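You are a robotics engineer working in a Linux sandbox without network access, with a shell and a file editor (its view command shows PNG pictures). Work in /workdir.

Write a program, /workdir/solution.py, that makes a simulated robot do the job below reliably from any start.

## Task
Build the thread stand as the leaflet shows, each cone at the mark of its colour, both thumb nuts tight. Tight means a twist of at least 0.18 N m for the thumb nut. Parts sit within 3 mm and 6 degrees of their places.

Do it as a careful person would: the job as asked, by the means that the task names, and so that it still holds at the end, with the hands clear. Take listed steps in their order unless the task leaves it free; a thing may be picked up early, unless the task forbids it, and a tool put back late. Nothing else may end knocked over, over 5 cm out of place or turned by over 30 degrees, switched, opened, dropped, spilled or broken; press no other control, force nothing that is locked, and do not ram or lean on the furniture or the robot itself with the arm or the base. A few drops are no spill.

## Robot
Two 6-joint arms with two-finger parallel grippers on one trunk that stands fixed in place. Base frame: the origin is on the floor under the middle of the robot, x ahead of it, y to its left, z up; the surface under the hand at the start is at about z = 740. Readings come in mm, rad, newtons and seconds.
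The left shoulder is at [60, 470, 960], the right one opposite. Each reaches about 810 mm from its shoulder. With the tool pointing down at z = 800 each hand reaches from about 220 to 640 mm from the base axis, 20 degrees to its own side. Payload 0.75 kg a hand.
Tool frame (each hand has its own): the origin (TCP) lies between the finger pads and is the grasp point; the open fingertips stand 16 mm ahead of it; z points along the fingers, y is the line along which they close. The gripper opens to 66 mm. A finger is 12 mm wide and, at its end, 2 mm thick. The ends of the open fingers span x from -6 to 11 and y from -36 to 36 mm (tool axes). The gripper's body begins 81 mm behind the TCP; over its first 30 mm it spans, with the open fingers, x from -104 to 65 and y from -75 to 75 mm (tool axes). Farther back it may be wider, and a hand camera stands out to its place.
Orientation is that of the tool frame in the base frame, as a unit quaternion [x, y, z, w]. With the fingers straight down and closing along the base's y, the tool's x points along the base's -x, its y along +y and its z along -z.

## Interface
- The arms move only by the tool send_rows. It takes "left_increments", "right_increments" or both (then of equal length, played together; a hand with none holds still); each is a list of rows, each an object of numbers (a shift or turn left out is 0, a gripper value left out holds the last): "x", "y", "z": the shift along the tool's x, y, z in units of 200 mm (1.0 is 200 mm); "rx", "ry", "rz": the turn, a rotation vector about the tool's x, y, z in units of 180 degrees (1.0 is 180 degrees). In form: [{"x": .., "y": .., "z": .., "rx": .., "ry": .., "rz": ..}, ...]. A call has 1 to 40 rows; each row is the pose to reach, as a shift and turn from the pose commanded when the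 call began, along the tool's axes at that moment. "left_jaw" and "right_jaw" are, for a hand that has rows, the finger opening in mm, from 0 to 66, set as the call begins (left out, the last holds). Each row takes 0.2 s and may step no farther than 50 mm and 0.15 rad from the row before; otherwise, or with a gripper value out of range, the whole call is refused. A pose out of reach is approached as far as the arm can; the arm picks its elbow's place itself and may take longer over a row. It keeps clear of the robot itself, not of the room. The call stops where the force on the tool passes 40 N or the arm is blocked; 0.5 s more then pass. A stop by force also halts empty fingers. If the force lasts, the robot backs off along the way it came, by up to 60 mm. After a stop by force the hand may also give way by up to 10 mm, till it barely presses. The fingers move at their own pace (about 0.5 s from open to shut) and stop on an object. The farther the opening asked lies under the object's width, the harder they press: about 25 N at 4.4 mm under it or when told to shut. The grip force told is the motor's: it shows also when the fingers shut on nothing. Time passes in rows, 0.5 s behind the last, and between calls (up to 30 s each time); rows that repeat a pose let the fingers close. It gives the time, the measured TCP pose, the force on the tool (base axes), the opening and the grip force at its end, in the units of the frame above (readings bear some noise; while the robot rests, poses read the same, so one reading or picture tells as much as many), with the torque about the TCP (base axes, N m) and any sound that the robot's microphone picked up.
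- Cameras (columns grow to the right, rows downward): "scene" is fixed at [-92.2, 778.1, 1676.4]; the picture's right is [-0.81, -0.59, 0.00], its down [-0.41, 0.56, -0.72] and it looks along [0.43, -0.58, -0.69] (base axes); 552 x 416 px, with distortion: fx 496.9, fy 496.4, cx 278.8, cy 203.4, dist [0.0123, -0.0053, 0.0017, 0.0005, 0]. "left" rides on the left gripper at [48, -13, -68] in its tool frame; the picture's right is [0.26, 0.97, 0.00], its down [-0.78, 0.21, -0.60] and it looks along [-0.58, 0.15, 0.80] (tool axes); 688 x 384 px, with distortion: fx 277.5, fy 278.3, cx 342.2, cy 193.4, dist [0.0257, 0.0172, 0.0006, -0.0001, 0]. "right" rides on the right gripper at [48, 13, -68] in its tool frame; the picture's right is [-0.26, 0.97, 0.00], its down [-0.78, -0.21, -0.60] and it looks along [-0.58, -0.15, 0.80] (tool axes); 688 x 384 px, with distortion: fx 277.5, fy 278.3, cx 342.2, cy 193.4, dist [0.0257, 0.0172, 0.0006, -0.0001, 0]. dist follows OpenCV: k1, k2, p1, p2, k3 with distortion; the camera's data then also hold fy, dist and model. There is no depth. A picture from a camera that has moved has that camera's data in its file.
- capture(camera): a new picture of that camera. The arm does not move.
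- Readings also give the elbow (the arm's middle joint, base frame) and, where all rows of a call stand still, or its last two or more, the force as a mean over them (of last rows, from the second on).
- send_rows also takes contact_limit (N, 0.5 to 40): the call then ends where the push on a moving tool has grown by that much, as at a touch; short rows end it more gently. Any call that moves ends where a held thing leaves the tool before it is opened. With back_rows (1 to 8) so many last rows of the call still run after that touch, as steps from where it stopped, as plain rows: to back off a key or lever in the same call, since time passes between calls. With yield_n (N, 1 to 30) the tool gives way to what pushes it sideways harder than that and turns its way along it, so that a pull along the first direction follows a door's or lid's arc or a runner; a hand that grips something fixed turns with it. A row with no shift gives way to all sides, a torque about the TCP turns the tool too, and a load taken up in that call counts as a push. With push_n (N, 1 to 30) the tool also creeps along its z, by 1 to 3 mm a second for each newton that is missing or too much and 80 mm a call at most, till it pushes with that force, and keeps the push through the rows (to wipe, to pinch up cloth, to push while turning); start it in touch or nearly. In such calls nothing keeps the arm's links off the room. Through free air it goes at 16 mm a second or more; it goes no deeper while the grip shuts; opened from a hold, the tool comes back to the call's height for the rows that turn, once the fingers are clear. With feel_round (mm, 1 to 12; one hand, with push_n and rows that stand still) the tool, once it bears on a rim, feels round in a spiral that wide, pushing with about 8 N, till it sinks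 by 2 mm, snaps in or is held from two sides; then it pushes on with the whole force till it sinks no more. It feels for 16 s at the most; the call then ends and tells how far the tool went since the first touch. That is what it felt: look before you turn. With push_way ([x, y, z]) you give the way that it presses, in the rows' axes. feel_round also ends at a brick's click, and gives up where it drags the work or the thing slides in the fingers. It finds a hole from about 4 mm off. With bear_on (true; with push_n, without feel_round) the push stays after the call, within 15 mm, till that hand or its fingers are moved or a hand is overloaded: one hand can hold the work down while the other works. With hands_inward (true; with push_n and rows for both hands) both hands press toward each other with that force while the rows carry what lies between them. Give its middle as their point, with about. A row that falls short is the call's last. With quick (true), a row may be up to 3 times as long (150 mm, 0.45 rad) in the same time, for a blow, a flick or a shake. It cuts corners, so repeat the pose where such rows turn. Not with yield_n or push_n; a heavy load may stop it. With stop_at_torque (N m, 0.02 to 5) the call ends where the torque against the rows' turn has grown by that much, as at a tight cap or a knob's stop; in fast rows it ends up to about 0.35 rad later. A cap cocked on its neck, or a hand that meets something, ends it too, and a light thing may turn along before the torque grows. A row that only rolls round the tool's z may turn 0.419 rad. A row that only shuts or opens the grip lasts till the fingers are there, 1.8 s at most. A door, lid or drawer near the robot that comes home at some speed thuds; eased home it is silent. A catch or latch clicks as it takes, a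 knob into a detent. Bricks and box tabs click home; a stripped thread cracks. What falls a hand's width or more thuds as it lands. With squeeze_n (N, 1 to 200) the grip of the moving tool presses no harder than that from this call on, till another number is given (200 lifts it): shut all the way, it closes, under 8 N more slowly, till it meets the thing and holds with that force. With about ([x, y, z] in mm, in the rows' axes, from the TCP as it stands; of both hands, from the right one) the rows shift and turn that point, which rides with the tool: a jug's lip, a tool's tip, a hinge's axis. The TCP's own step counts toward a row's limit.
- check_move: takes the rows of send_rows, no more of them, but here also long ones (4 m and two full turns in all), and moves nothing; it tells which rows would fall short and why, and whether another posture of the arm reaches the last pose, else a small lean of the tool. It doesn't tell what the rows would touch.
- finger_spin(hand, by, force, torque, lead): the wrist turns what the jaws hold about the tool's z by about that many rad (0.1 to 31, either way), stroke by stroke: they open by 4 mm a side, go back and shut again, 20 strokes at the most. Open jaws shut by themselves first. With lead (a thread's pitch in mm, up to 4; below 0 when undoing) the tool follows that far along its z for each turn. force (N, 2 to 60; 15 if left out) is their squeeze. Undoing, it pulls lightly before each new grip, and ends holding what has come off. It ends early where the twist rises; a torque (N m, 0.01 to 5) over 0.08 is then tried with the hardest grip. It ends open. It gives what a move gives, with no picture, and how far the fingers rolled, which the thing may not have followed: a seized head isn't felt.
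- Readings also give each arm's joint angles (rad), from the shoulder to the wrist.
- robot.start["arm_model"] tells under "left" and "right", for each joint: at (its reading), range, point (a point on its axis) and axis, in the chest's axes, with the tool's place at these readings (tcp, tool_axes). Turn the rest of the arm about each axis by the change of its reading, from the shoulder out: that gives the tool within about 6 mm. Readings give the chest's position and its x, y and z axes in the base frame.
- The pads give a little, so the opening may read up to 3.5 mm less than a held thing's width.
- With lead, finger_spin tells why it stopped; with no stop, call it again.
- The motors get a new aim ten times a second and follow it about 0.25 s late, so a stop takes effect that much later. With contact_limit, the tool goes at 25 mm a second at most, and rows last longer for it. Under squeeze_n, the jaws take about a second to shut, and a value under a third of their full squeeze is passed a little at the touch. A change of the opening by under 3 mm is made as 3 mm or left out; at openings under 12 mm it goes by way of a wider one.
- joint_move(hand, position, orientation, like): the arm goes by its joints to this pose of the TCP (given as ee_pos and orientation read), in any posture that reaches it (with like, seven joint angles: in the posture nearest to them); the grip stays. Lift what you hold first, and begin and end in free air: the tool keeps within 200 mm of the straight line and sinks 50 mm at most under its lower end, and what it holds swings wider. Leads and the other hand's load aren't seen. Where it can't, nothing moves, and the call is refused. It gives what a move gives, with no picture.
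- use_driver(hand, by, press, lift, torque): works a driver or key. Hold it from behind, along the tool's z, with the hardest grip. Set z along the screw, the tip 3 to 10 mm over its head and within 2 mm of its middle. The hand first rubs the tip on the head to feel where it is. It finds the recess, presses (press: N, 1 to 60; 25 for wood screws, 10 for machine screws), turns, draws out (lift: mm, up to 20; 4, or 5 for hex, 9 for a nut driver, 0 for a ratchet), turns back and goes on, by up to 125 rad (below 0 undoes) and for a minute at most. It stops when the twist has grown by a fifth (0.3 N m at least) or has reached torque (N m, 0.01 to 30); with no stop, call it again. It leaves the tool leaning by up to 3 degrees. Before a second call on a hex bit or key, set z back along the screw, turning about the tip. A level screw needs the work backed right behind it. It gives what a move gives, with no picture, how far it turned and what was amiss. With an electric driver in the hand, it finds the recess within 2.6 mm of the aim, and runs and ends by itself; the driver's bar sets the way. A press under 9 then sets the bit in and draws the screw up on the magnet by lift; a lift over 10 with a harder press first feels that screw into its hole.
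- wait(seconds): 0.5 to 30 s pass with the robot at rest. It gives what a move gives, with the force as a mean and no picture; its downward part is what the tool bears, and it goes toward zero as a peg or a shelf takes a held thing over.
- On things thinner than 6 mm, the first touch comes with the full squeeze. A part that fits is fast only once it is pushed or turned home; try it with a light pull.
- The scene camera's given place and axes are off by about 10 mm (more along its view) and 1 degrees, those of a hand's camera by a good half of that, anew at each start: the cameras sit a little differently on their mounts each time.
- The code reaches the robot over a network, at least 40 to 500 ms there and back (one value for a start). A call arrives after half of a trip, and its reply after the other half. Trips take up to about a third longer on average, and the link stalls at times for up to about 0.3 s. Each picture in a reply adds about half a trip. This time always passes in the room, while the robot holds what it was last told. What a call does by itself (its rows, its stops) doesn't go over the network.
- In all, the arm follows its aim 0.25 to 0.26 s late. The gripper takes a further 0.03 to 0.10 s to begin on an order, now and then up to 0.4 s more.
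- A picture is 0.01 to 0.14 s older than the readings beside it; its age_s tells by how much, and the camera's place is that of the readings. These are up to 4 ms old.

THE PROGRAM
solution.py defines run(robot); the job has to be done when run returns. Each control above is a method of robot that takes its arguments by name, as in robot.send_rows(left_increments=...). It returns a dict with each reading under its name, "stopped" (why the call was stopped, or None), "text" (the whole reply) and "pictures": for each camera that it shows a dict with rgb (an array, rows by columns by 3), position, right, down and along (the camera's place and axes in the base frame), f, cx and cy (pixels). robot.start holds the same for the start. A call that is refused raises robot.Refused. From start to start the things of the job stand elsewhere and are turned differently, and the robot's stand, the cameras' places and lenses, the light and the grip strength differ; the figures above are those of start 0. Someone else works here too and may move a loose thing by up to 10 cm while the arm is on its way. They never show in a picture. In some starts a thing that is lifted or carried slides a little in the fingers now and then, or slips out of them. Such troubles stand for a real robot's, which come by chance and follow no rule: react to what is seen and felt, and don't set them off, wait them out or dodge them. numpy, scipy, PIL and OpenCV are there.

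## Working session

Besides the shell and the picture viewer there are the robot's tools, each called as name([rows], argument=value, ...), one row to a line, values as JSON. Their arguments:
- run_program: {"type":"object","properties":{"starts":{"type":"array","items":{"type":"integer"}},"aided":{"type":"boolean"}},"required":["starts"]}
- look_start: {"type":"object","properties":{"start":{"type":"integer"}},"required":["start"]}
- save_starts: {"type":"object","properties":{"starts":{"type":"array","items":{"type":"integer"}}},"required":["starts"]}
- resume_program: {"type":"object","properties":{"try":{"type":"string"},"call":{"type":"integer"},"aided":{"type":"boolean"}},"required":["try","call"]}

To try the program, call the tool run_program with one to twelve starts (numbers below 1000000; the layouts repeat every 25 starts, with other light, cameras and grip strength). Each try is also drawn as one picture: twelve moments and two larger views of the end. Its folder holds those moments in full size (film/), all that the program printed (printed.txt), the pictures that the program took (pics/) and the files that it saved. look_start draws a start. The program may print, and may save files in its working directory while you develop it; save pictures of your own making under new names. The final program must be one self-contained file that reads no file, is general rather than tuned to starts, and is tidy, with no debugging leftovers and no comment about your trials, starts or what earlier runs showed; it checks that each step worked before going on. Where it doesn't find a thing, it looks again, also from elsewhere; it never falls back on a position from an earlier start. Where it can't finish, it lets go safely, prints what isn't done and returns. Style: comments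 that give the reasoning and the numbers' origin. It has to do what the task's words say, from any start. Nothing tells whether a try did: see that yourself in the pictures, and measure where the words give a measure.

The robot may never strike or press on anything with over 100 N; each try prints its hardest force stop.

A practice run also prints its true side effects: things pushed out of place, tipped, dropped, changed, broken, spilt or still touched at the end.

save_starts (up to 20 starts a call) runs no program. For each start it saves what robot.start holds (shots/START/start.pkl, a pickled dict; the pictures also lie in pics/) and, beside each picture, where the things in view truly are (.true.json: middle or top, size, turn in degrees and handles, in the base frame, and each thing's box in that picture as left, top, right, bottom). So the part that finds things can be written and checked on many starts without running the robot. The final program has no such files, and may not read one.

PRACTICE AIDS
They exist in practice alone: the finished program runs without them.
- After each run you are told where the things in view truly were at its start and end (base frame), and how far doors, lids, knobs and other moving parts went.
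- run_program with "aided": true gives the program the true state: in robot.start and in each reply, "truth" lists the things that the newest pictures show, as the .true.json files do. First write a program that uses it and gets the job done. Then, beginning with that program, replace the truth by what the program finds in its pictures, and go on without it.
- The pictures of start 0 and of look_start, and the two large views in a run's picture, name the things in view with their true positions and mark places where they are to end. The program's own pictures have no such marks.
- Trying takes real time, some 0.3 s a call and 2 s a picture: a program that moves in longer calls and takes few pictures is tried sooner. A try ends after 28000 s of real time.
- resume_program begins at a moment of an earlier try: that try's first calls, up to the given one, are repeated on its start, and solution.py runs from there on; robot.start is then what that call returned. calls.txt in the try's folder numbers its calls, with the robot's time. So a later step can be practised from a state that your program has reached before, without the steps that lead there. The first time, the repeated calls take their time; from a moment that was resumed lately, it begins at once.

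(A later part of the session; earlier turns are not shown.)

```bash
cd /workdir; cat src/g_plan.py
```

```text
# ----------------------------------------------------------------------------
# Planning: grips, free spots, places to look from, and ways between them.
# ----------------------------------------------------------------------------

class Hold:
    """How a kind is gripped: across this width, at one of these heights on its axis and
    with one of these leans (degrees, the best first), reach mm short of the fingertips."""

    def __init__(self, width, opening, reach, heights, leans, lift=25.0, azimuth=0.0):
        self.width, self.opening, self.lift = width, opening, lift
        self.pinch = np.array([3.2, 0.0, 16 - reach])       # the pads' middle line is at x = 3.2
        choices = list(itertools.product(heights, leans))
        self.grips = np.array([pose(height * UP, leaning(azimuth, lean * DEG)) @ pose(-self.pinch)
                               for height, lean in choices])
        self.costs = np.array([abs(height - heights[0]) / 25 + abs(lean - leans[0]) / 10 for height, lean in choices])


# The hand's rail is 67 mm behind the TCP, so over a spindle the hand has to lean.
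HOLDS = {DISH: Hold(21, 44, 6, [13], [30, 25, 35, 40, 45]),
         HOLDER: Hold(28, 46, 6, [10], [25, 10, 15, 20, 30, 35, 40, 45]),
         POST: Hold(16, 40, 12, [165, 150, 180], [35, 25, 40, 45, 50, 55, 60], lift=40),
         CONE: Hold(46.8, 66, 12, [125], [30, 20, 40, 50]),
         BAR: Hold(24, 44, 7, [4], [10, 0, 20, 30], azimuth=np.pi / 2),
         NUT: Hold(27.4, 44, 5, [12], [0, 10, 20, 30, 35, 40, 45])}

APPROACH = 55.0         # the hand comes and goes along its fingers, this far
NARROW, AMPLE = 4.0, 14.0       # the least clearance at a grip, and what is as good as any
JOINT_MM = np.array([450, 450, 350, 120, 150, 80])      # about how far a radian of each joint moves the hand


class Move:
    """A part's way to a goal: by which arm, with which tool pose in the part's frame."""

    def __init__(self, score, arm, part, grip, goal):
        self.score, self.arm, self.part, self.grip, self.goal = score, arm, part, grip, goal


def best_of(moves):
    return max((move for move in moves if move and move.score > -np.inf), key=lambda move: move.score, default=None)


class Planner(World):
    def __init__(self, robot):
        super().__init__(robot)
        self.random = np.random.default_rng(0)

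    def distance(self, points, reach, but=()):
        """From points (n x 3) to the nearest thing; parts count only within reach."""
        free = SURROUNDINGS.distance(apply(inverse(self.leaflet.pose), points))
        for part in self.parts:
            if part not in but and not (part.lost and part.parent is None):
                local = apply(inverse(part.pose), points)
                near = ((local > part.kind.low - reach) & (local < part.kind.high + reach)).all(1)
                if near.any():
                    free[near] = np.minimum(free[near], part.kind.shape.distance(local[near]))
        return free

    def clearance(self, arm, q, gap, but=(), travelling=False):
        """The arm's least distance to anything, for joint angles (..., 6).  On the
        way its load counts too, and so do the other arm and parts that may be anywhere."""
        centres, radii = arm.spheres(q, gap, travelling)
        points, radii = centres.reshape(-1, 3), np.broadcast_to(radii, centres.shape[:-1]).ravel()
        free = self.distance(points, 70, [*but, arm.load]) - radii
        if travelling:
            other = self.other(arm)
            others, sizes = other.spheres(other.q, other.gap)
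            free = np.minimum(free, (cdist(points, others) - sizes).min(1) - radii - 15)
            if self.lost():     # going lower than their tops is possible, but dear
                top = TABLE_Z + max(part.kind.high[2] for part in self.lost())
                free = np.minimum(free, np.maximum(points[:, 2] - radii - top, 15))
        else:
            free[radii == 0] *= 3       # the fingertips are placed by sight, and need less room
        return free.reshape(centres.shape[:-1]).min(-1)

    def rate(self, arm, kind, stands, grips, rise, but=()):
        """For parts standing at these poses (n) and these grips (m): the score of the best
        of the part's turns, and that turned grip.  The hand has to come in along its
        fingers and go up by rise, with room and well within its joints' ranges."""
        turned = kind.turns @ grips[:, None]
        T = stands[:, None, None] @ turned
        scores = np.where(in_range(arm.joints(T), 0.04), 0.0, -np.inf)
        for index in np.array_split(np.flatnonzero(scores == 0), 1 + (scores == 0).sum() // 300):
            at = T.reshape(-1, 4, 4)[index]
            q = arm.joints(np.array([at, backed(at, APPROACH / 2), backed(at, APPROACH),
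                                     raised(at, rise / 2), raised(at, rise + 12)]))
            room = np.full(len(at), -np.inf)
            possible = in_range(q, 0.04).all(0)
            if possible.any():
                room[possible] = self.clearance(arm, q[:, possible], HOLDS[kind].opening, but).min(0)
            strain = (12 * np.maximum(0.6 - q[..., 2], 0) + 12 * np.maximum(0.45 - q[..., 4], 0)
                      + 1.5 * np.abs(q[..., 3]) + 0.7 * np.abs(q[..., 5])).max(0)
            scores.flat[index] = np.where(room > NARROW, np.minimum(room, AMPLE) - strain, -np.inf)
        return scores.max(-1), turned[np.arange(len(grips)), scores.argmax(-1)]

    def ways_to_hold(self, arm, part, T, rise, but=()):
        """The score and the grip for each way to hold the part at one pose."""
        hold = HOLDS[part.kind]
        scores, grips = self.rate(arm, part.kind, T[None], hold.grips, rise, but)
        return scores[0] - hold.costs, grips[0]

    def link(self, arm, part, scores, stands, rise, but=()):
        """Given the scores of the ways to hold at one end of a move: for each of these
        poses at its other end, the best score of the whole move and that way's number."""
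        hold, usable = HOLDS[part.kind], np.flatnonzero(scores > -np.inf)
        if not len(usable) or not len(stands):
            return np.full(len(stands), -np.inf), np.zeros(len(stands), int)
        there = self.rate(arm, part.kind, stands, hold.grips[usable], rise, [part, *but])[0] - hold.costs[usable]
        both = 0.8 * np.minimum(there, scores[usable]) + 0.1 * (there + scores[usable])
        return both.max(1), usable[both.argmax(1)]

    def moves(self, part, stands, rise, arms=None):
        """For each of these poses, the best single move that takes the part there."""
        found = []
        for arm in arms or self.arms:
            picks, grips = self.ways_to_hold(arm, part, part.pose, HOLDS[part.kind].lift)
            found.append([Move(score, arm, part, grips[way], stand)
                          for score, way, stand in zip(*self.link(arm, part, picks, stands, rise), stands)])
        return [best_of(options) for options in zip(*found)]

    @contextlib.contextmanager
    def supposing(self, poses):
        """Plans as if the parts in this dict stood at the poses given for them."""
        real = {part: (part.parent, part.local) for part in poses}
        for part, T in poses.items():
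            part.parent, part.local = None, T
        yield
        for part in poses:
            part.parent, part.local = real[part]

    def spots(self, part, arms, count=70):
        """Some of the free places on the bench, within reach of one arm out of each of these lists."""
        x, y = np.meshgrid(np.arange(BENCH_FRONT + 10 + 0.6 * part.kind.radius, -20, 10), np.arange(-370, 400, 10.0))
        points = apply(self.leaflet.pose, np.c_[x.ravel(), y.ravel(), np.zeros(x.size)])
        for choice in arms:
            points = points[np.any([np.linalg.norm(points - arm.shoulder[:3, 3], axis=1) < 760 for arm in choice]
                                   + [np.zeros(len(points), bool)], 0)]
        rim = part.kind.radius * turn(2, np.arange(16) * np.pi / 8)[:, :, 0]
        body = np.vstack([rim, rim / 2, (0, 0, 0)]) + 13 * UP
        room = self.distance((points[:, None] + body).reshape(-1, 3), 30, [part]).reshape(-1, len(body)).min(1)
        return pose(self.random.permutation(points[room > 9])[:count])

    def relays(self, part, place, meanwhile=()):
        """Moves to free spots from which the part can go on to its place, by another
        grip or the other hand, once other parts stand as the dict meanwhile has them."""
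        lift = HOLDS[part.kind].lift
        takers = [arm for arm in self.arms if self.ways_to_hold(arm, part, part.pose, lift)[0].max() > -np.inf]
        with self.supposing(dict(meanwhile)):
            ways = {arm: self.ways_to_hold(arm, part, place.pose, place.rise, [part])[0] for arm in place.arms}
        givers = [arm for arm in ways if ways[arm].max() > -np.inf]
        spots = self.spots(part, [takers, givers])
        if not len(spots):
            return []
        with self.supposing(dict(meanwhile)):
            onward = np.max([self.link(arm, part, ways[arm], spots, lift)[0] for arm in givers], 0)
        moves = self.moves(part, spots[onward > -np.inf], lift, takers)
        for move, score in zip(moves, onward[onward > -np.inf]):
            if move:
                move.score = min(move.score, score)
        return [move for move in moves if move]

    def vantage(self, arm, points, distance, slant):
        """A free tool pose whose camera has most of these points in plain view, from about
        this far, looking about slant degrees off the vertical.  None if there is none."""
        count, mount = 1500, arm.camera.local
        R = leaning(self.random.uniform(-np.pi, np.pi, count), self.random.normal(slant - 33, 9, count) * DEG)
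        way = unit(R @ mount[:3, :3] @ (0, -0.2, 1) + self.random.normal(0, 0.2, (count, 3)))
        T = pose(np.mean(points, 0) - distance * way - R @ mount[:3, 3], R)
        q = arm.joints(T)
        usable = np.flatnonzero(in_range(q, 0.12) & (np.abs(q[:, 3]) < 1.2))[:150]
        usable = usable[self.clearance(arm, q[usable], FULL_GAP, travelling=True) > 22] if len(usable) else usable
        fringe = (np.asarray(points)[:, None] + 0.06 * distance * np.vstack([np.eye(3)[:2], -np.eye(3)[:2], [0, 0, 0]])).reshape(-1, 3)
        scores = [Shot(arm, q[k], self.other(arm), self.open_view[arm]).plain(fringe, self.known()).mean()
                  - abs(np.arccos(-way[k, 2]) / DEG - slant) / 150 - np.abs(q[k] - arm.q).max() / 30 for k in usable]
        return T[usable[np.argmax(scores)]] if len(usable) and max(scores) > 0.15 else None

    def stepping_stones(self, arm, goal, count=900):
        """Joint angles between which a way from the arm to the goal may lead: random ones,
        mostly higher and nearer the shoulder, and those straight up or back from either end."""
        T = arm.tool(arm.q + np.clip(self.random.uniform(-0.25, 1.25, (count, 1)), 0, 1) * (goal - arm.q))
        scale, home = self.random.uniform(15, 150, (count, 1)), unit((arm.shoulder - T)[:, :3, 3] * (1, 1, 0))
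        T = shifted(T, scale * (0.8 * self.random.standard_normal((count, 3)) + 0.5 * home + UP))
        T[:, :3, :3] = turn(2, self.random.normal(0, scale[:, 0] / 300)) @ T[:, :3, :3]
        steps = np.array([20, 45, 80, 130, 200.0])
        q = arm.joints(np.vstack([away(arm.tool(end), steps) for away in (raised, backed) for end in (arm.q, goal)] + [T]))
        return q[in_range(q, 0.05)][:400]

    def route(self, arm, goal):
        """Joint angles row by row from the arm to the goal.  A lazy roadmap: the cheapest way
        over the stones is checked, and costs more the closer it passes to anything."""
        nodes = np.vstack([arm.q, goal, self.stepping_stones(arm, goal)])
        room = self.clearance(arm, nodes, arm.gap, travelling=True)
        nodes, room = (a[(room > 14) | (np.arange(len(room)) < 2)] for a in (nodes, room))
        lengths, roomy, checked = cdist(nodes * JOINT_MM, nodes * JOINT_MM), np.clip(room, 10, 90), {}
        costs = lengths + 60 + lengths ** 2 / (roomy + roomy[:, None])      # until checked, long tight legs are suspect

        def along(a, b):
            return np.linspace(nodes[a], nodes[b], int(lengths[a, b] / 10) + 2)

        def check(a, b):
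            free = self.clearance(arm, along(a, b), arm.gap, travelling=True)
            gone = np.linspace(0, lengths[a, b], len(free))
            floor = np.minimum(11, np.minimum(room[a] + 0.15 * gone, room[b] + 0.15 * gone[::-1]) - 1.5)
            costs[a, b] = costs[b, a] = (np.inf if (free < floor).any()
                                         else lengths[a, b] + 60 + 1.5 * np.maximum(32 - free, 0).sum())
            checked[a, b], checked[b, a] = free, free[::-1]

        for tries in range(300):
            total, before = dijkstra(costs, indices=0, return_predecessors=True)
            if total[1] == np.inf:
                break
            way = [1]
            while way[0]:
                way.insert(0, before[way[0]])
            legs = list(zip(way, way[1:]))
            if all(leg in checked for leg in legs):
                if all(leg in checked for leg in itertools.combinations(way, 2)):
                    return np.vstack([paced(along(a, b), lengths[a, b], checked[a, b]) for a, b in legs])
                legs = itertools.combinations(way, 2)       # a free way: now try its short cuts
            for leg in set(legs) - set(checked):
                check(*leg)
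        raise Trouble(f"the {arm.side} arm finds no free way")


def paced(line, length, room):
    """Rows along a straight line of joint angles: slower where there is little room,
    and starting and ending gently, since the arm lags and would cut the corner."""
    marks, done, rows = np.linspace(0, length, len(line)), 0.0, []
    while done < length:
        near = room[np.abs(marks - done - 15) < 45].min()
        done += min(np.clip(near, 12, 42), 12 + 0.8 * done, 6 + 0.55 * (length - done))
        rows.append(line[0] + (line[-1] - line[0]) * min(done / length, 1))
    return np.array(rows + [line[-1]])
```

```bash
cd /workdir; cat src/h_handle.py src/i_job.py
```

```text
# ----------------------------------------------------------------------------
# Handling: looking round, picking, carrying and fitting parts.
# ----------------------------------------------------------------------------

# Tool poses (x, y, z, azimuth, lean), higher than any part, whose pictures cover the work place.
SURVEY = {"left": [(300, 200, 1080, 0, 5), (420, 140, 1060, 10, 10), (440, 420, 1070, -10, 15),
                   (270, 450, 1080, -25, 0)],
          "right": [(400, -100, 1040, 45, 15), (270, -40, 1080, 10, 0), (400, -220, 1050, 10, 12),
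                    (270, -260, 1060, 15, 0)]}
PARKED = {"left": (250, 560, 1060, 0, 5), "right": (250, -400, 1040, 0, 5)}

# In the fingers, about the point of the pinch: how well a part sits, and how it may slip.
GRIP_SPREAD = np.diag([0.5, 0.3, 0.5, 0.4 * DEG, 1.0 * DEG, 0.5 * DEG]) ** 2
GRIP_SLACK = np.diag([3.0, 0.4, 3.0, 1.0 * DEG, 6.0 * DEG, 1.0 * DEG]) ** 2


def tool_at(x, y, z, azimuth, lean):
    return pose((x, y, z), leaning(azimuth * DEG, lean * DEG))


class Place:
    """Where a part belongs on the foot, or a spot on the bench (no parent).  The part goes
    on from rise mm higher up, by one of these arms, and finds its way in from catch mm off."""

    def __init__(self, name, kind, parent, local, arms, rise=0.0, catch=1.0):
        self.name, self.kind, self.parent, self.local = name, kind, parent, local
        self.arms, self.rise, self.catch = arms, rise, catch
        self.part = None

    @property
    def pose(self):
        return self.parent.pose @ self.local if self.parent else self.local


class Hunt:
    """Where to try next for a hole that is believed at offset 0: each try that
    meets the rim makes the offsets within catch of it less likely."""

    def __init__(self, catch):
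        self.catch = catch
        self.offsets = np.dstack(np.mgrid[-14:15, -14:15]).reshape(-1, 2) * catch / 3
        self.odds = (1 + (self.offsets ** 2).sum(1) / catch ** 2 / 3) ** -2.5

    def caught(self, offsets):
        return np.exp(-(cdist(offsets, self.offsets) / self.catch) ** 4)

    def best(self):
        return self.offsets[np.argmax(self.caught(self.offsets) @ self.odds)]

    def failed(self, offset):
        self.odds *= 1 - 0.85 * self.caught([offset])[0]


class Handler(Planner):
    def travel(self, arm, T):
        arm.find_aim()
        arm.follow(self.route(arm, arm.joints(T)))

    def park(self, arm):
        T = tool_at(*PARKED[arm.side])
        if np.linalg.norm((arm.pose - T)[:3, 3]) > 40:
            self.travel(arm, T)

    def inspect(self, arm, points, distance, slant=45):
        """Goes to look at these points.  Gives the shot, or None if the arm has no view of them."""
        T = self.vantage(arm, points, distance, slant)
        if T is None:
            return None
        self.travel(arm, T)
        if arm.gap < FULL_GAP - 3 and not arm.load:
            arm.set_jaw(FULL_GAP)
        return self.look(arm)

    def survey(self):
        """Finds the parts, and with them where each arm truly is."""
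        shots = []
        self.park(self.right)
        for arm in self.arms:
            for place in SURVEY[arm.side]:
                self.travel(arm, tool_at(*place))
                shots.append(self.shoot(arm, fingers=True))
            self.park(arm)
            if not any(self.anchor(shot) for shot in shots if shot.arm is arm):
                raise Trouble(f"the {arm.side} camera does not show the foot")
        for shot in shots:
            self.match(shot, self.foot)
            self.match(shot, self.leaflet)
        self.find(shots)
        self.refilter(shots)

    def pick(self, move):
        arm, part, hold, planned = move.arm, move.part, HOLDS[move.part.kind], move.part.pose

        def tool(distance):
            return backed(part.pose @ move.grip, distance)

        def still_there():
            shot = self.look(arm)
            if part.lost or np.linalg.norm((part.pose - planned)[:3, 3]) > 8:
                raise Trouble(f"the {part.kind.name} has been moved")
            return part in shot.fits

        self.park(self.other(arm))
        if arm.gap > hold.opening + 3:
            arm.set_jaw(hold.opening)
        far = arm.joints(tool(APPROACH + 90))       # a first look, before the hand is among the things
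        if in_range(far, 0.05) and self.clearance(arm, far, arm.gap, travelling=True) > 15:
            self.travel(arm, tool(APPROACH + 90))
            still_there()
        self.travel(arm, tool(APPROACH))
        if arm.gap < hold.opening - 3:
            arm.set_jaw(hold.opening)
        seen = still_there()
        arm.glide(tool(APPROACH / 3))
        if not (still_there() or seen):
            part.lost = True
            raise Trouble(f"the {part.kind.name} is not in view")
        for distance in (5, 0):
            arm.glide(tool(distance), 4)
        arm.set_jaw(0)
        if not -4 < arm.gap - hold.width < 2:
            raise Trouble(f"the fingers missed the {part.kind.name}")
        # The pads centre the part and set it parallel to themselves.
        pinch = pose(hold.pinch)
        off = untwist(inverse(arm.pose @ pinch) @ part.pose @ move.grip @ pinch) * (1, 0, 1, 0, 1, 0)
        carry = adjoint(move.grip @ pinch)
        part.put(arm, pinch @ twist(off) @ inverse(move.grip @ pinch), carry @ GRIP_SPREAD @ carry.T)
        part.slack, arm.load, arm.held_gap = carry @ GRIP_SLACK @ carry.T, part, arm.gap
        arm.glide(raised(arm.pose, hold.lift), 5, free=False)
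        self.look(arm)

    def facing(self, arm, place):
        """The turn about its own axis with which the load is best set on the place."""
        part = arm.load
        scores, grips = self.rate(arm, part.kind, place.pose[None], inverse(part.local)[None], place.rise)
        if scores[0, 0] == -np.inf:
            raise Trouble(f"the {part.kind.name} cannot be set down as it is held")
        return grips[0, 0] @ part.local

    def put(self, arm, place):
        part, turned, offset = arm.load, self.facing(arm, place), (0, 0)

        def tool(height):
            return shifted(place.pose @ turned, (*offset, height)) @ inverse(part.local)

        def off_place():
            return (part.pose - place.pose)[:3, 3]

        self.travel(arm, tool(place.rise + 22))
        self.look(arm)
        if place.rise:
            hunt = Hunt(place.catch)
            for tries in range(14):
                # Coming down in small steps keeps each joint on one side of its friction.
                offset = hunt.best()
                arm.glide(tool(place.rise + 10), 3)
                if tries % 3 == 0:
                    self.look(arm)
                for height in (6, 3):
                    arm.glide(tool(place.rise + height))
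                arm.glide(tool(place.rise - 9), 2.5, free=False)
                if off_place()[2] < place.rise - 5.5:
                    break
                hunt.failed(off_place()[:2])
                arm.glide(tool(place.rise + 17), 4, free=False)
            else:
                raise Trouble(f"the {part.kind.name} does not go on")
            offset = off_place()[:2]
            self.look(arm)
        for height in np.linspace(off_place()[2], 4, int(off_place()[2] / 25) + 2)[1:]:
            arm.glide(tool(height), 5, free=False)
        arm.glide(tool(-1.5), 2.5, free=False)
        self.look(arm)
        self.release(arm, place, turned)

    def release(self, arm, place, turned):
        part = arm.load
        arm.set_jaw(HOLDS[part.kind].opening)
        arm.load = None
        if place.parent:
            part.slack = POST_PLAY if part.kind is POST else spread(0.5, 3, 1, 1)
            part.put(place.parent, place.local @ turned, part.slack / 2)
            place.part = part
            self.foot.loosen(FOOT.level(0.5))
        else:
            part.stand(standing(*part.pose[:2, 3], TABLE_Z, yaw_of(part.pose)), part.kind.level(2))
        arm.glide(backed(arm.pose, APPROACH), 7)
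        self.look(arm)
# ----------------------------------------------------------------------------
# The job: the leaflet's steps, and what to do when one of them fails.
# ----------------------------------------------------------------------------

SEAT = 16.0         # the height on the foot at which dishes and posts come to rest
STUD_TOP = SEAT + POST_TOP


class Span(Place):
    """The bar's place.  The posts have some play, so it is reckoned from where their tops are."""

    def __init__(self, foot, posts, arms):
        super().__init__("the guide bar", BAR, foot, pose((SEAT + POST_SHOULDER) * UP), arms, POST_TOP - POST_SHOULDER)
        self.posts = posts

    def shoulders(self):
        return np.array([apply((place.part or place).pose, POST_SHOULDER * UP) for place in self.posts])

    @property
    def pose(self):
        left, right = self.shoulders()
        return standing(*(left + right) / 2, np.arctan2(right[0] - left[0], left[1] - right[1]))


class Job(Handler):
    def __init__(self, robot):
        super().__init__(robot)

        def on_foot(name, kind, y, seat, top, catch, arms=self.arms):
            return Place(name, kind, self.foot, pose((0, y, seat)), arms, top - seat, catch)

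        spindles = list(zip(("left", "middle", "right"), SPINDLES))
        self.dishes = [on_foot(f"the {side} dish", DISH, y, SEAT, SPINDLE_TOP, 1.0) for side, y in spindles]
        self.holders = [on_foot(f"the {side} holder", HOLDER, y, SEAT + HUB_TOP, SPINDLE_TOP, 1.0) for side, y in spindles]
        self.posts = [on_foot(f"the {arm.side} post", POST, y, SEAT, SOCKET_TOP, 1.8)
                      for arm, y in zip(self.arms, SOCKETS)]
        self.cones = [on_foot(f"the {side} cone", CONE, y, SEAT + 3, SPINDLE_TOP, 4.0) for side, y in spindles]
        self.bars = [Span(self.foot, self.posts, self.arms)]
        self.nuts = [on_foot(f"the {arm.side} thumb nut", NUT, y, SEAT + POST_SHOULDER + BAR_TOP, STUD_TOP, 1.0, [arm])
                     for arm, y in zip(self.arms, SOCKETS)]
        # Within a step of the leaflet the tall parts go on from the right, away from the arm that brings them.
        self.steps = [self.dishes, self.holders, *([place] for place in self.posts[::-1] + self.cones[::-1]),
                      self.bars, self.nuts]
        self.places = sum(self.steps, [])
        self.nuts_out = False

    def loose(self, kind):
        return [part for part in self.of(kind) if all(place.part is not part for place in self.places)]

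    def cone_for(self, place):
        """Pairs cones and marks so that the colours, as logarithms, differ least."""
        marks = np.log(np.array([self.foot.colour(spot) for spot in range(3)]) + 15)
        order = min(itertools.permutations(self.of(CONE)),
                    key=lambda cones: ((np.log(np.array([cone.colour() for cone in cones]) + 15) - marks) ** 2).sum())
        return order[self.cones.index(place)]

    def direct(self, parts, places):
        """The best move of one of these parts to one of these places, with that place."""
        options = [(self.moves(part, place.pose[None], place.rise, place.arms)[0], place) for part in parts for place in places]
        return max((option for option in options if option[0]), key=lambda option: option[0].score, default=None)

    def aside(self, move):
        return move and (move, Place("a free spot", move.part.kind, None, move.goal, [move.arm]))

    def finished(self, kinds=(POST, CONE, BAR)):
        """Poses for the loose parts of these kinds, as on the finished stand."""
        return {part: place.pose for kind in kinds for part, place in
                zip(self.loose(kind), (place for place in self.places if place.kind is kind and not place.part))}

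    def bring_out_nut(self):
        """The nuts lie behind the foot, where the finished stand will bar the way.  Gives a
        move to a spot from which the hand that is to turn one can take it later, if needed."""
        later, nuts = self.finished(), self.loose(NUT)
        for place in self.nuts:
            with self.supposing(later):
                ready = self.direct(nuts, [place])
            if ready and ready[0].score > 9:
                nuts.remove(ready[0].part)
                continue
            move = best_of(move for nut in nuts for move in self.relays(nut, place, later))
            if move and move.score > (ready[0].score + 3 if ready else 0):
                return self.aside(move)
            if ready:
                nuts.remove(ready[0].part)
        with self.supposing(later):     # what is left can change hands later, if some hand can get at it
            nuts = [nut for nut in nuts if not self.direct([nut], self.nuts)]
        return self.aside(best_of(move for nut in nuts for place in self.nuts for move in self.relays(nut, place, later)))

    def clear_way(self, parts, places):
        """A move that takes a cone, or a small part, out of the way of these parts."""
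        for other in self.loose(CONE) + self.loose(NUT) + self.loose(HOLDER):
            with self.supposing({other: raised(other.pose, -500)}):
                if other in parts or not self.direct(parts, places):
                    continue
            goal = next(place for place in self.places if place.kind is other.kind and not place.part)
            for move in sorted(self.relays(other, goal), key=lambda move: -move.score):
                with self.supposing({other: move.goal}):
                    if self.direct(parts, places):
                        return self.aside(move)
        return None

    def next_move(self, places):
        kind = places[0].kind
        parts = [self.cone_for(places[0])] if kind is CONE else self.loose(kind)
        if kind is POST and not self.nuts_out:
            found = self.bring_out_nut()
            if found:
                return found
            self.nuts_out = True
        relays = (move for part in parts for place in places for move in self.relays(part, place))
        return (self.direct(parts, places) or kind not in (POST, BAR) and self.aside(best_of(relays))
                or self.clear_way(parts, places))

    def open_places(self):
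        step = next((step for step in self.steps if not all(place.part for place in step)), [])
        return [place for place in step if not place.part]

    def advance(self):
        if not self.open_places():
            return False
        found = self.next_move(self.open_places())
        if not found:
            raise Trouble("no way")
        move, place = found
        self.pick(move)
        self.put(move.arm, place)
        return True

    def build(self):
        if self.foot.lost:
            self.survey()
        while self.advance():
            pass


def run(robot):
    Job(robot).build()
```

```bash
cd /workdir; cat src/d_belief.py src/c_vision.py; cat tools/devrun.py; cat tools/mk.sh; ls tools runs
```

```text
# ----------------------------------------------------------------------------
# What is known of all poses: one extended Kalman filter.
# ----------------------------------------------------------------------------

def spread(shift=0.0, lift=0.0, tilt=0.0, yaw=0.0):
    """The covariance of a twist: deviations in mm along and across z, and in degrees."""
    return np.diag([shift, shift, lift, tilt * DEG, tilt * DEG, yaw * DEG]) ** 2


class Belief:
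    """The joint covariance of the errors of all frames.  The arms' calibration is
    part of it, so every picture of a known part also improves that."""

    def __init__(self):
        self.frames = []
        self.covariance = np.zeros((0, 0))

    def enrol(self, frame):
        self.frames.append(frame)
        self.covariance = np.pad(self.covariance, (0, 6))
        return slice(len(self.covariance) - 6, len(self.covariance))

    def update(self, H, information, pull, noise):
        """Takes in normal equations for the twist H @ errors + noise."""
        reach = self.covariance @ H.T
        gain = reach @ np.linalg.inv(np.eye(6) + information @ (H @ reach + noise))
        step = gain @ pull
        self.covariance -= gain @ information @ reach.T
        self.covariance = (self.covariance + self.covariance.T) / 2
        for frame in self.frames:
            frame.correct(step[frame.block])


class Frame:
    """A pose relative to a parent frame (None: the room), with its error in the filter."""

    def __init__(self, belief, parent, local, covariance):
        self.belief, self.block = belief, belief.enrol(self)
        self.put(parent, local, covariance)

    def put(self, parent, local, covariance):
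        """Sets the frame anew and forgets what was known of it."""
        self.parent, self.local, self.prior = parent, local, covariance
        self.belief.covariance[self.block] = self.belief.covariance[:, self.block] = 0
        self.loosen(covariance)

    def loosen(self, covariance):
        self.belief.covariance[self.block, self.block] += covariance

    def correct(self, step):
        self.local = self.local @ twist(step)

    def locate(self, parent=None):
        """The pose in the room, and its twist for each error of the filter."""
        if parent is None:
            parent = self.parent.locate() if self.parent else (np.eye(4), np.zeros((6, len(self.belief.covariance))))
        J = adjoint(inverse(self.local)) @ parent[1]
        J[:, self.block] += np.eye(6)
        return parent[0] @ self.local, J

    @property
    def pose(self):
        return self.parent.pose @ self.local if self.parent else self.local

    def rides_on(self, other):
        return self is other or self.parent is not None and self.parent.rides_on(other)
# ----------------------------------------------------------------------------
# Fitting a shape's edges to one picture.
# ----------------------------------------------------------------------------

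class Samples:
    """Edge samples in a picture: pixel, unit normal into the face seen, look,
    weight, depth, and the pixel's change for a twist of the part (n x 2 x 6)."""

    def __init__(self, uv, normal, look, group, depth, motion):
        self.uv, self.normal, self.look, self.depth, self.motion = uv, normal, look, depth, motion
        self.across = np.einsum("nij,ni->nj", motion, normal)
        self.group = np.unique(group, return_inverse=True)[1]
        # Samples closer than about 2 px share their noise, and all samples of one
        # edge share its bias (blur, shadow, rounded corners: 0.25 px and 0.2 mm).
        self.count = np.bincount(self.group)[self.group]
        length = np.array([np.ptp(uv[self.group == g], axis=0).max() for g in range(self.group.max() + 1)])
        self.free = np.minimum(self.count, 1 + length[self.group] / 2)
        self.share = np.sqrt(self.free) / self.count    # an edge counts with the root of its length
        self.share[(look == 0).all(1)] *= 0.6           # an edge of either sign is met by chance more often


class View:
    """One picture with its lens."""

    def __init__(self, picture):
        self.rgb = cv2.GaussianBlur(picture["rgb"].astype(np.float32), (0, 0), 0.7)
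        self.height, self.width = self.rgb.shape[:2]
        self.focal = np.array([picture["f"], picture.get("fy", picture["f"])])
        self.centre = np.array([picture["cx"], picture["cy"]])
        self.dist = np.asarray(picture.get("dist", np.zeros(5)), float)
        self.clear = np.ones((self.height, self.width), np.uint8)   # 0 where the own fingers are
        # Contrast is judged against the picture's own brightness.
        self.gain = 170.0 / max(np.percentile(self.rgb[::4, ::4].mean(2), 85), 40.0)

    def pixels(self, points):
        """Camera-frame points to pixels, with OpenCV's distortion model."""
        xy = points[..., :2] / np.maximum(points[..., 2:], 1e-3)
        x, y = xy[..., 0], xy[..., 1]
        r = np.minimum(x * x + y * y, 4.0)
        k1, k2, p1, p2, k3 = self.dist
        radial = 1 + r * (k1 + r * (k2 + r * k3))
        return self.centre + self.focal * np.stack([x * radial + 2 * p1 * x * y + p2 * (r + 2 * x * x),
                                                    y * radial + p1 * (r + 2 * y * y) + 2 * p2 * x * y], -1)

    def shows(self, uv, border=3):
        u, v = np.round(np.clip(uv, -1, 1e4)).astype(int).T
        inside = (u >= border) & (u < self.width - border) & (v >= border) & (v < self.height - border)
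        return (inside & (self.clear[np.where(inside, v, 0), np.where(inside, u, 0)] > 0)).T

    def colours(self, uv):
        flat = np.clip(uv, -1, 1e4).reshape(-1, 2).astype(np.float32)
        rows = -(-len(flat) // 1024)                    # remap takes at most 32767 a side
        grid = np.resize(flat, (rows, 1024, 2))
        out = cv2.remap(self.rgb, grid, None, cv2.INTER_LINEAR, borderMode=cv2.BORDER_REPLICATE)
        return out.reshape(-1, 3)[:len(flat)].reshape(uv.shape[:-1] + (3,))

    def samples(self, shape, T, hidden=None):
        """The edges of a shape at pose T (camera frame) that this picture can show."""
        eye = inverse(T)[:3, 3]
        points, tangent, into, look, group = shape.edges(eye)
        seen = apply(T, points)
        keep = np.flatnonzero(~np.isnan(look[:, 0]) & (seen[:, 2] > 15) & self.shows(self.pixels(seen)))
        keep = keep[~shape.hides(eye, points[keep], -0.4)]
        if hidden is not None and len(keep):
            keep = keep[~hidden(seen[keep])]
        if len(keep) < 6:
            return None
        points, seen, uv = points[keep], seen[keep], self.pixels(seen[keep])
        shift = np.stack([self.pixels(seen + 0.01 * axis) - uv for axis in T[:3, :3].T], -1) / 0.01
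        along = unit(np.einsum("nij,nj->ni", shift, tangent[keep]))
        normal = np.c_[-along[:, 1], along[:, 0]]
        normal *= np.where(np.einsum("nij,nj,ni->n", shift, into[keep], normal) < 0, -1, 1)[:, None]
        motion = np.concatenate([shift, np.cross(points[:, None], shift)], -1)
        return Samples(uv, normal, look[keep], group[keep], seen[:, 2], motion)

    def strength(self, step, look):
        """0 to 1: how well a colour step per pixel agrees with an edge's look.
        The cameras' grain alone gives steps of up to about 1.5."""
        step = step * self.gain
        size = np.where((look == 0).all(-1), np.sqrt((step * step).mean(-1)), (step * look).sum(-1))
        return np.maximum(size - 1.5, 0) / (np.abs(size) + 5), size

    def profiles(self, s, reach, pitch):
        """Edge strength along each sample's normal, from -reach to reach pixels."""
        t = np.arange(-np.ceil(reach / pitch) - 1, np.ceil(reach / pitch) + 2) * pitch
        line = s.uv[:, None] + t[:, None] * s.normal[:, None]
        side = (s.normal[:, ::-1] * (-1, 1))[:, None]
        colour = sum(self.colours(line + k * side) for k in (-1, 0, 1)) / 3
        strength, size = self.strength((colour[:, 2:] - colour[:, :-2]) / (2 * pitch), s.look[:, None])
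        return t[1:-1], strength * self.shows(line[:, 1:-1], 1), size

    def slide(self, s, root, prior):
        """The best twist among those that mainly shift the part in the picture."""
        to_shift = s.motion.mean(0) @ root
        reach = np.minimum(3.5 * np.linalg.norm(to_shift, axis=1), 120)
        pitch = max(1.5, np.sqrt(reach.prod()) / 30)
        grid = np.stack(np.meshgrid(*(np.arange(-(r // pitch), r // pitch + 1) * pitch for r in reach)), -1)
        z = grid.reshape(-1, 2) @ np.linalg.pinv(to_shift, 1e-3).T
        z = z[(z * z).sum(1) < 3.6 ** 2]
        few = np.unique(np.linspace(0, len(s.uv) - 1, 70).astype(int))
        uv = s.uv[few] + np.einsum("nij,hj->hni", s.motion[few] @ root, z)
        width = max(1.5, pitch)
        step = (self.colours(uv + width * s.normal[few]) - self.colours(uv - width * s.normal[few])) / 4
        strength = np.where(self.shows(uv), self.strength(step, s.look[few])[0], 0.2)
        return z[np.argmax(strength @ s.share[few] * len(s.uv) / len(few) - prior * (z * z).sum(1))]

    def shake(self, s, root, start, spread, prior):
        """Cross-entropy search over all six freedoms, on ever sharper edge profiles."""
        across = s.across @ root
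        reach = np.clip(3 * np.sqrt(np.einsum("ni,ij,nj->n", across, spread, across)).max(), 4, 45)
        t, strength, _ = self.profiles(s, reach, 1.0)
        strength = strength.astype(np.float32)
        random, mean = np.random.default_rng(0), np.zeros(6)
        for _ in range(8):
            size = np.sqrt(np.einsum("ni,ij,nj->n", across, spread, across).mean())
            if size < 0.5:
                break
            wide = 2 * int(size / 3) + 1
            soft = cv2.blur(cv2.dilate(strength, np.ones((1, wide), np.uint8)), (wide, 1))
            z = mean + random.standard_normal((700, 6)) @ matrix_root(spread).T
            index = np.clip(np.round(z @ across.T - t[0]), 0, len(t) - 1).astype(int)
            score = soft[np.arange(len(across)), index] @ s.share - prior * ((start + z) ** 2).sum(1)
            best = z[np.argsort(-score)[:25]]
            mean, spread = best.mean(0), 1.3 * np.cov(best.T) + 0.03 * spread
        return start + mean

    def nearest_edges(self, s, reach):
        """For each sample the offset to the likeliest edge near it, and its strength."""
        t, strength, size = self.profiles(s, reach + 1, 0.5)
        peak = (size[:, 1:-1] >= size[:, :-2]) & (size[:, 1:-1] > size[:, 2:])
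        score = np.where(peak, strength[:, 1:-1] * np.exp(-2 * (t[1:-1] / reach) ** 2), 0)
        rows, k = np.arange(len(score)), score.argmax(1) + 1
        before, at, after = size[rows, k - 1], size[rows, k], size[rows, k + 1]
        offset = t[k] + np.clip(0.25 * (before - after) / np.minimum(before - 2 * at + after, -1e-6), -0.5, 0.5)
        return offset, strength[rows, k] * (score.max(1) > 0)

    def fit(self, shape, T, covariance, hidden=None):
        """Fits a shape that is expected at T, with this covariance of its twist."""
        root, prior = matrix_root(covariance), 0.15
        s = self.samples(shape, T, hidden)
        if s is None:
            return None
        z, spread = np.zeros(6), np.eye(6)
        to_shift = s.motion.mean(0) @ root
        rest = np.eye(6) - np.linalg.pinv(to_shift, 1e-3) @ to_shift
        wobble, unslid = (np.sqrt(((s.across @ root @ m) ** 2).sum(1).mean()) for m in (spread, rest))
        if wobble > 2 and wobble > 2.5 * unslid:
            z = self.slide(s, root, prior)
            spread = rest + (np.eye(6) - rest) * (max(1.0, unslid) / wobble) ** 2
            s = self.samples(shape, T @ twist(root @ z), hidden)
        if s is not None and wobble > 0.8:
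            z = self.shake(s, root, z, spread, prior)
        for reach in (3.0, 2.2, 2.0):
            s = self.samples(shape, T @ twist(root @ z), hidden)
            if s is None:
                return None
            offset, strength = self.nearest_edges(s, reach)
            noise = 0.2 * s.count / s.free + s.count * (0.25 ** 2 + (0.2 * self.focal[0] / s.depth) ** 2)
            across, step = s.across @ root, np.zeros(6)
            for _ in range(4):
                miss = offset - across @ step
                weight = np.minimum(2 * strength, 1) / (1 + (2.5 * miss / reach) ** 2) ** 2 / noise
                step = np.linalg.solve(across.T @ (weight[:, None] * across) + np.eye(6),
                                       across.T @ (weight * offset) - z)
            z = z + step
        found = np.minimum(3 * strength, 1) * np.exp(-(miss / 1.3) ** 2)
        return Fit(T @ twist(root @ z), s, weight, offset - across @ step, found)


class Fit:
    """pose: in the camera frame.  information, pull: the normal equations of a twist
    from it.  support: the share of the edges found.  amount: how much edge was in view."""

    def __init__(self, T, samples, weight, miss, found):
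        self.pose, self.samples, self.found = T, samples, found
        self.information = samples.across.T @ (weight[:, None] * samples.across)
        self.pull = samples.across.T @ (weight * miss)
        self.amount = samples.share.sum()
        self.support = found @ samples.share / self.amount

    def pull_from(self, T):
        return self.pull + self.information @ untwist(inverse(T) @ self.pose)

    def evidence(self, T, covariance):
        """The log likelihood of the edges found, were the part at T with this covariance."""
        pull, widening = self.pull_from(T), np.eye(6) + self.information @ covariance
        return (pull @ covariance @ np.linalg.solve(widening, pull) - np.linalg.slogdet(widening)[1]) / 2


def matrix_root(covariance):
    values, vectors = np.linalg.eigh(covariance)
    return vectors * np.sqrt(np.maximum(values, 1e-14))


# ============================ development wrapper ============================
exec(open('/workdir/tools/devlib.py').read())
import os, traceback
_LOG=open('log.txt','w',buffering=1)
def say(*a): print(*a,file=_LOG)
class _Rec:
    def __init__(s,r,n=0): s._r=r; s.start=r.start; s.Refused=r.Refused; s.n=n; s.last=r.start; s.t=0; s.f=open('replies.pkl','wb'); s.truth={}; s._save('start',{},r.start)
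    def _save(s,name,kw,o):
        pickle.dump((s.n,name,kw,{k:({c:{a:b for a,b in p.items() if a!='rgb'} for c,p in v.items()} if k=='pictures' else v) for k,v in o.items()}),s.f); s.f.flush()
    def __getattr__(s,name):
        if name.startswith('_'): raise AttributeError(name)
        f=getattr(s._r,name)
        def g(**kw):
            o=f(**kw); s.n+=1; s.t=o.get('time_s',s.t); s._save(name,kw,o)
            if name=='capture': s.truth=o.get('truth')
            else: s.last=o
            extra=[l for l in o['text'].split('\n') if not l.startswith(('time_s','left_','right_','chest','left joints','right joints','taken'))]
            if extra or o['stopped']: say(f'   #{s.n} {name}:',o['stopped'],extra)
            return o
        return g
    def __getstate__(s): return {}
def _wrap(cls,name,before=None,after=None):
    f=getattr(cls,name)
    def g(self,*a,**k):
        c=before(self,*a,**k) if before else None
        r=f(self,*a,**k)
        if after: after(self,r,c,*a,**k)
        return r
    setattr(cls,name,g)
def _tag(): return f'#{_R.n} t{_R.t:.0f}'
def _glide(arm,r,c,goal,step=8,**k):
    pt=arm.load.local[:3,3] if arm.load else np.zeros(3); m=arm.miss(goal,pt); z=apply(goal,pt)[2]
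    say(f'   {_tag()} {arm.side[0]} glide z{z-740:.1f} miss {m} rot {untwist(inverse(goal)@arm.pose)[3:]/DEG} F {arm.force} g{arm.gap} lag {((arm.q-arm.aim)*1000).round().astype(int)}',r or '')
_wrap(Arm,'glide',after=_glide)
_wrap(Arm,'set_jaw',after=lambda arm,r,c,*a,**k: say(f'   {_tag()} {arm.side[0]} jaw {a} -> {arm.gap} f{arm.grip_force} F {arm.force}'))
_wrap(Handler,'travel',before=lambda s,*a,**k:(time.process_time(),_R.t),after=lambda s,r,c,arm,T,*a,**k: say(f'  {_tag()} {arm.side[0]} travel {T[:3,3].round()} miss {arm.miss(T,np.zeros(3))} cpu {time.process_time()-c[0]:.1f} dur {_R.t-c[1]:.1f}'))
_wrap(Handler,'pick',before=lambda s,m,*a,**k: say(f'{_tag()} PICK {m.part.kind.name} at {m.part.pose[:3,3].round()} by {m.arm.side} lean {180-tilt_of(m.grip)/DEG:.0f} score {m.score:.1f}'))
_wrap(Handler,'put',before=lambda s,arm,place,*a,**k: say(f'{_tag()} PUT {place.name} at {place.pose[:3,3].round()}'))
def _shoot(s,shot,c,*a,**k): shot.n=_R.n; shot.rejected={}; _SHOTS.append(shot)
_SHOTS=[]
_wrap(World,'shoot',after=_shoot)
def _measure(shot,fit,c,kind,*a):
    shot.lastfit=fit
_wrap(Shot,'measure',after=_measure)
def _match(s,r,c,shot,part):
    if not r and getattr(shot,'lastfit',None): shot.rejected[part]=shot.lastfit
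_wrap(World,'match',after=_match)
def _flush():
    os.makedirs('ov',exist_ok=True)
    for sh in _SHOTS: cv2.imwrite(f'ov/{sh.n:04d}.jpg',overlay(sh),[cv2.IMWRITE_JPEG_QUALITY,92])
    _SHOTS.clear()
def _look_b(s,arm,*a,**k): return {p:(p.local.copy(),p.pose) for p in s.parts},time.process_time()
def _look(s,shot,c,arm,*a,**k):
    t=''
    for p in s.parts:
        d=untwist(inverse(c[0][p][0])@p.local); f=shot.fits.get(p)
        if p is arm.load or p is s.foot and f or np.abs(d[:3]).max()>.7 or p in shot.missed:
            g=f or shot.rejected.get(p)
            t+=f' {p.kind.name[:5]}'+('*' if p is arm.load else '')+(f'[{100*g.support:.0f}/{g.amount:.0f}]' if g else '')+('MISS' if p in shot.missed else '')+('LOST' if p.lost else '')+(f'{d[:3].round(1)}{(d[3:]/DEG).round(1)}' if np.abs(d[:3]).max()>.15 else '')
    say(f'  {_tag()} {arm.side[0]} look cpu {time.process_time()-c[1]:.1f}:{t}'); _flush()
_wrap(World,'look',before=_look_b,after=_look)
def _survey(s,*a,**k):
    _flush(); say('leaflet',s.leaflet.pose[:3,3],'zeros',[(a.zeros*1000).round() for a in s.arms])
    st=int(os.getcwd().split('start')[-1])%25
    if st<20: report(s,truth_of(st),say)
_wrap(Handler,'survey',after=_survey)
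def _dump(s,path):
    os.makedirs(os.path.dirname(path),exist_ok=True)
    class P(pickle.Pickler):
        def persistent_id(_,o): return ('kind',o.name) if isinstance(o,Kind) else ('robot',) if isinstance(o,_Rec) else ('class',o.__name__) if isinstance(o,type) and globals().get(o.__name__) is o else None
    keep=s.open_view
    if path[0]=='l': s.open_view={}
    P(open(path,'wb')).dump(s); s.open_view=keep
def _checkpoint(s,*a,**k): _dump(s,f'ck/{_R.n:04d}.pkl'); say(f'== checkpoint {_R.n}')
_wrap(World,'look',before=lambda s,arm,*a,**k:_dump(s,f'lk/{_R.n+1:04d}.pkl'))
_wrap(Job,'advance',before=_checkpoint)
def _restore(path,robot):
    kinds={k.name:k for k in globals().values() if isinstance(k,Kind)}
    class U(pickle.Unpickler):
        def persistent_load(_,i): return kinds[i[1]] if i[0]=='kind' else robot if i[0]=='robot' else globals()[i[1]]
    return U(open(path,'rb')).load()
_plain_run=run
def run(robot):
    global _R
    st=os.getcwd().split('start')[-1]; cfg=json.load(open('/workdir/resume.json')).get(st) if os.path.exists('/workdir/resume.json') and 'arm_model' not in robot.start or robot.start.get('time_s',1)>0 else None
    _R=_Rec(robot,cfg[1] if cfg else 0); t0=time.time()
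    try:
        if cfg:
            job=_restore(f'/workdir/runs/{cfg[0]}/ck/{cfg[1]:04d}.pkl',_R)
            if os.path.exists('/workdir/tools/hook.py'): exec(open('/workdir/tools/hook.py').read(),globals()); hook(job)
            else: job.build()
        else: _plain_run(_R)
    except BaseException:
        say(traceback.format_exc()); print(traceback.format_exc()[-300:])
    _flush(); print(f'calls {_R.n} sim {_R.t:.0f} real {time.time()-t0:.0f} cpu {time.process_time():.0f}')
#!/bin/bash
# mk.sh [final]: builds solution.py from src/
cd /workdir
python - "$1" <<'P'
import glob,sys
s='\n\n\n'.join(open(f).read().strip('\n') for f in sorted(glob.glob('src/*.py')))+'\n'
if sys.argv[1]!='final': s+=open('tools/devrun.py').read()
open('solution.py','w').write(s); compile(s,'solution.py','exec'); print(len(s.split('\n')),'lines')
P
runs:
002_start1
003_start1
004_start0
005_start0
005_start2
005_start5
005_start8
006_start0
006_start3
006_start8
007_start0
007_start8
008_start1
008_start3
008_start5
009_start1
010_start1
010_start5
011_start3
011_start9
012_start0
012_start3
012_start9
013_start9
014_start9
015_start9
016_start3
016_start9

tools:
__pycache__
base.py
batch.py
boxes.py
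cal.py
ckload.py
dev.py
devlib.py
devrun.py
dims.py
e1.py
e2.py
e3.py
e4.py
exp1.py
exp2.py
fakesim.py
fit_fingers.py
fit_fingers2.py
fit_fingers3.py
fric.py
hook.py
ident.py
ident2.py
layouts.py
mk.sh
mont.py
off.py
offplan.py
offsurvey.py
sfm.py
snaps.py
sub.py
```

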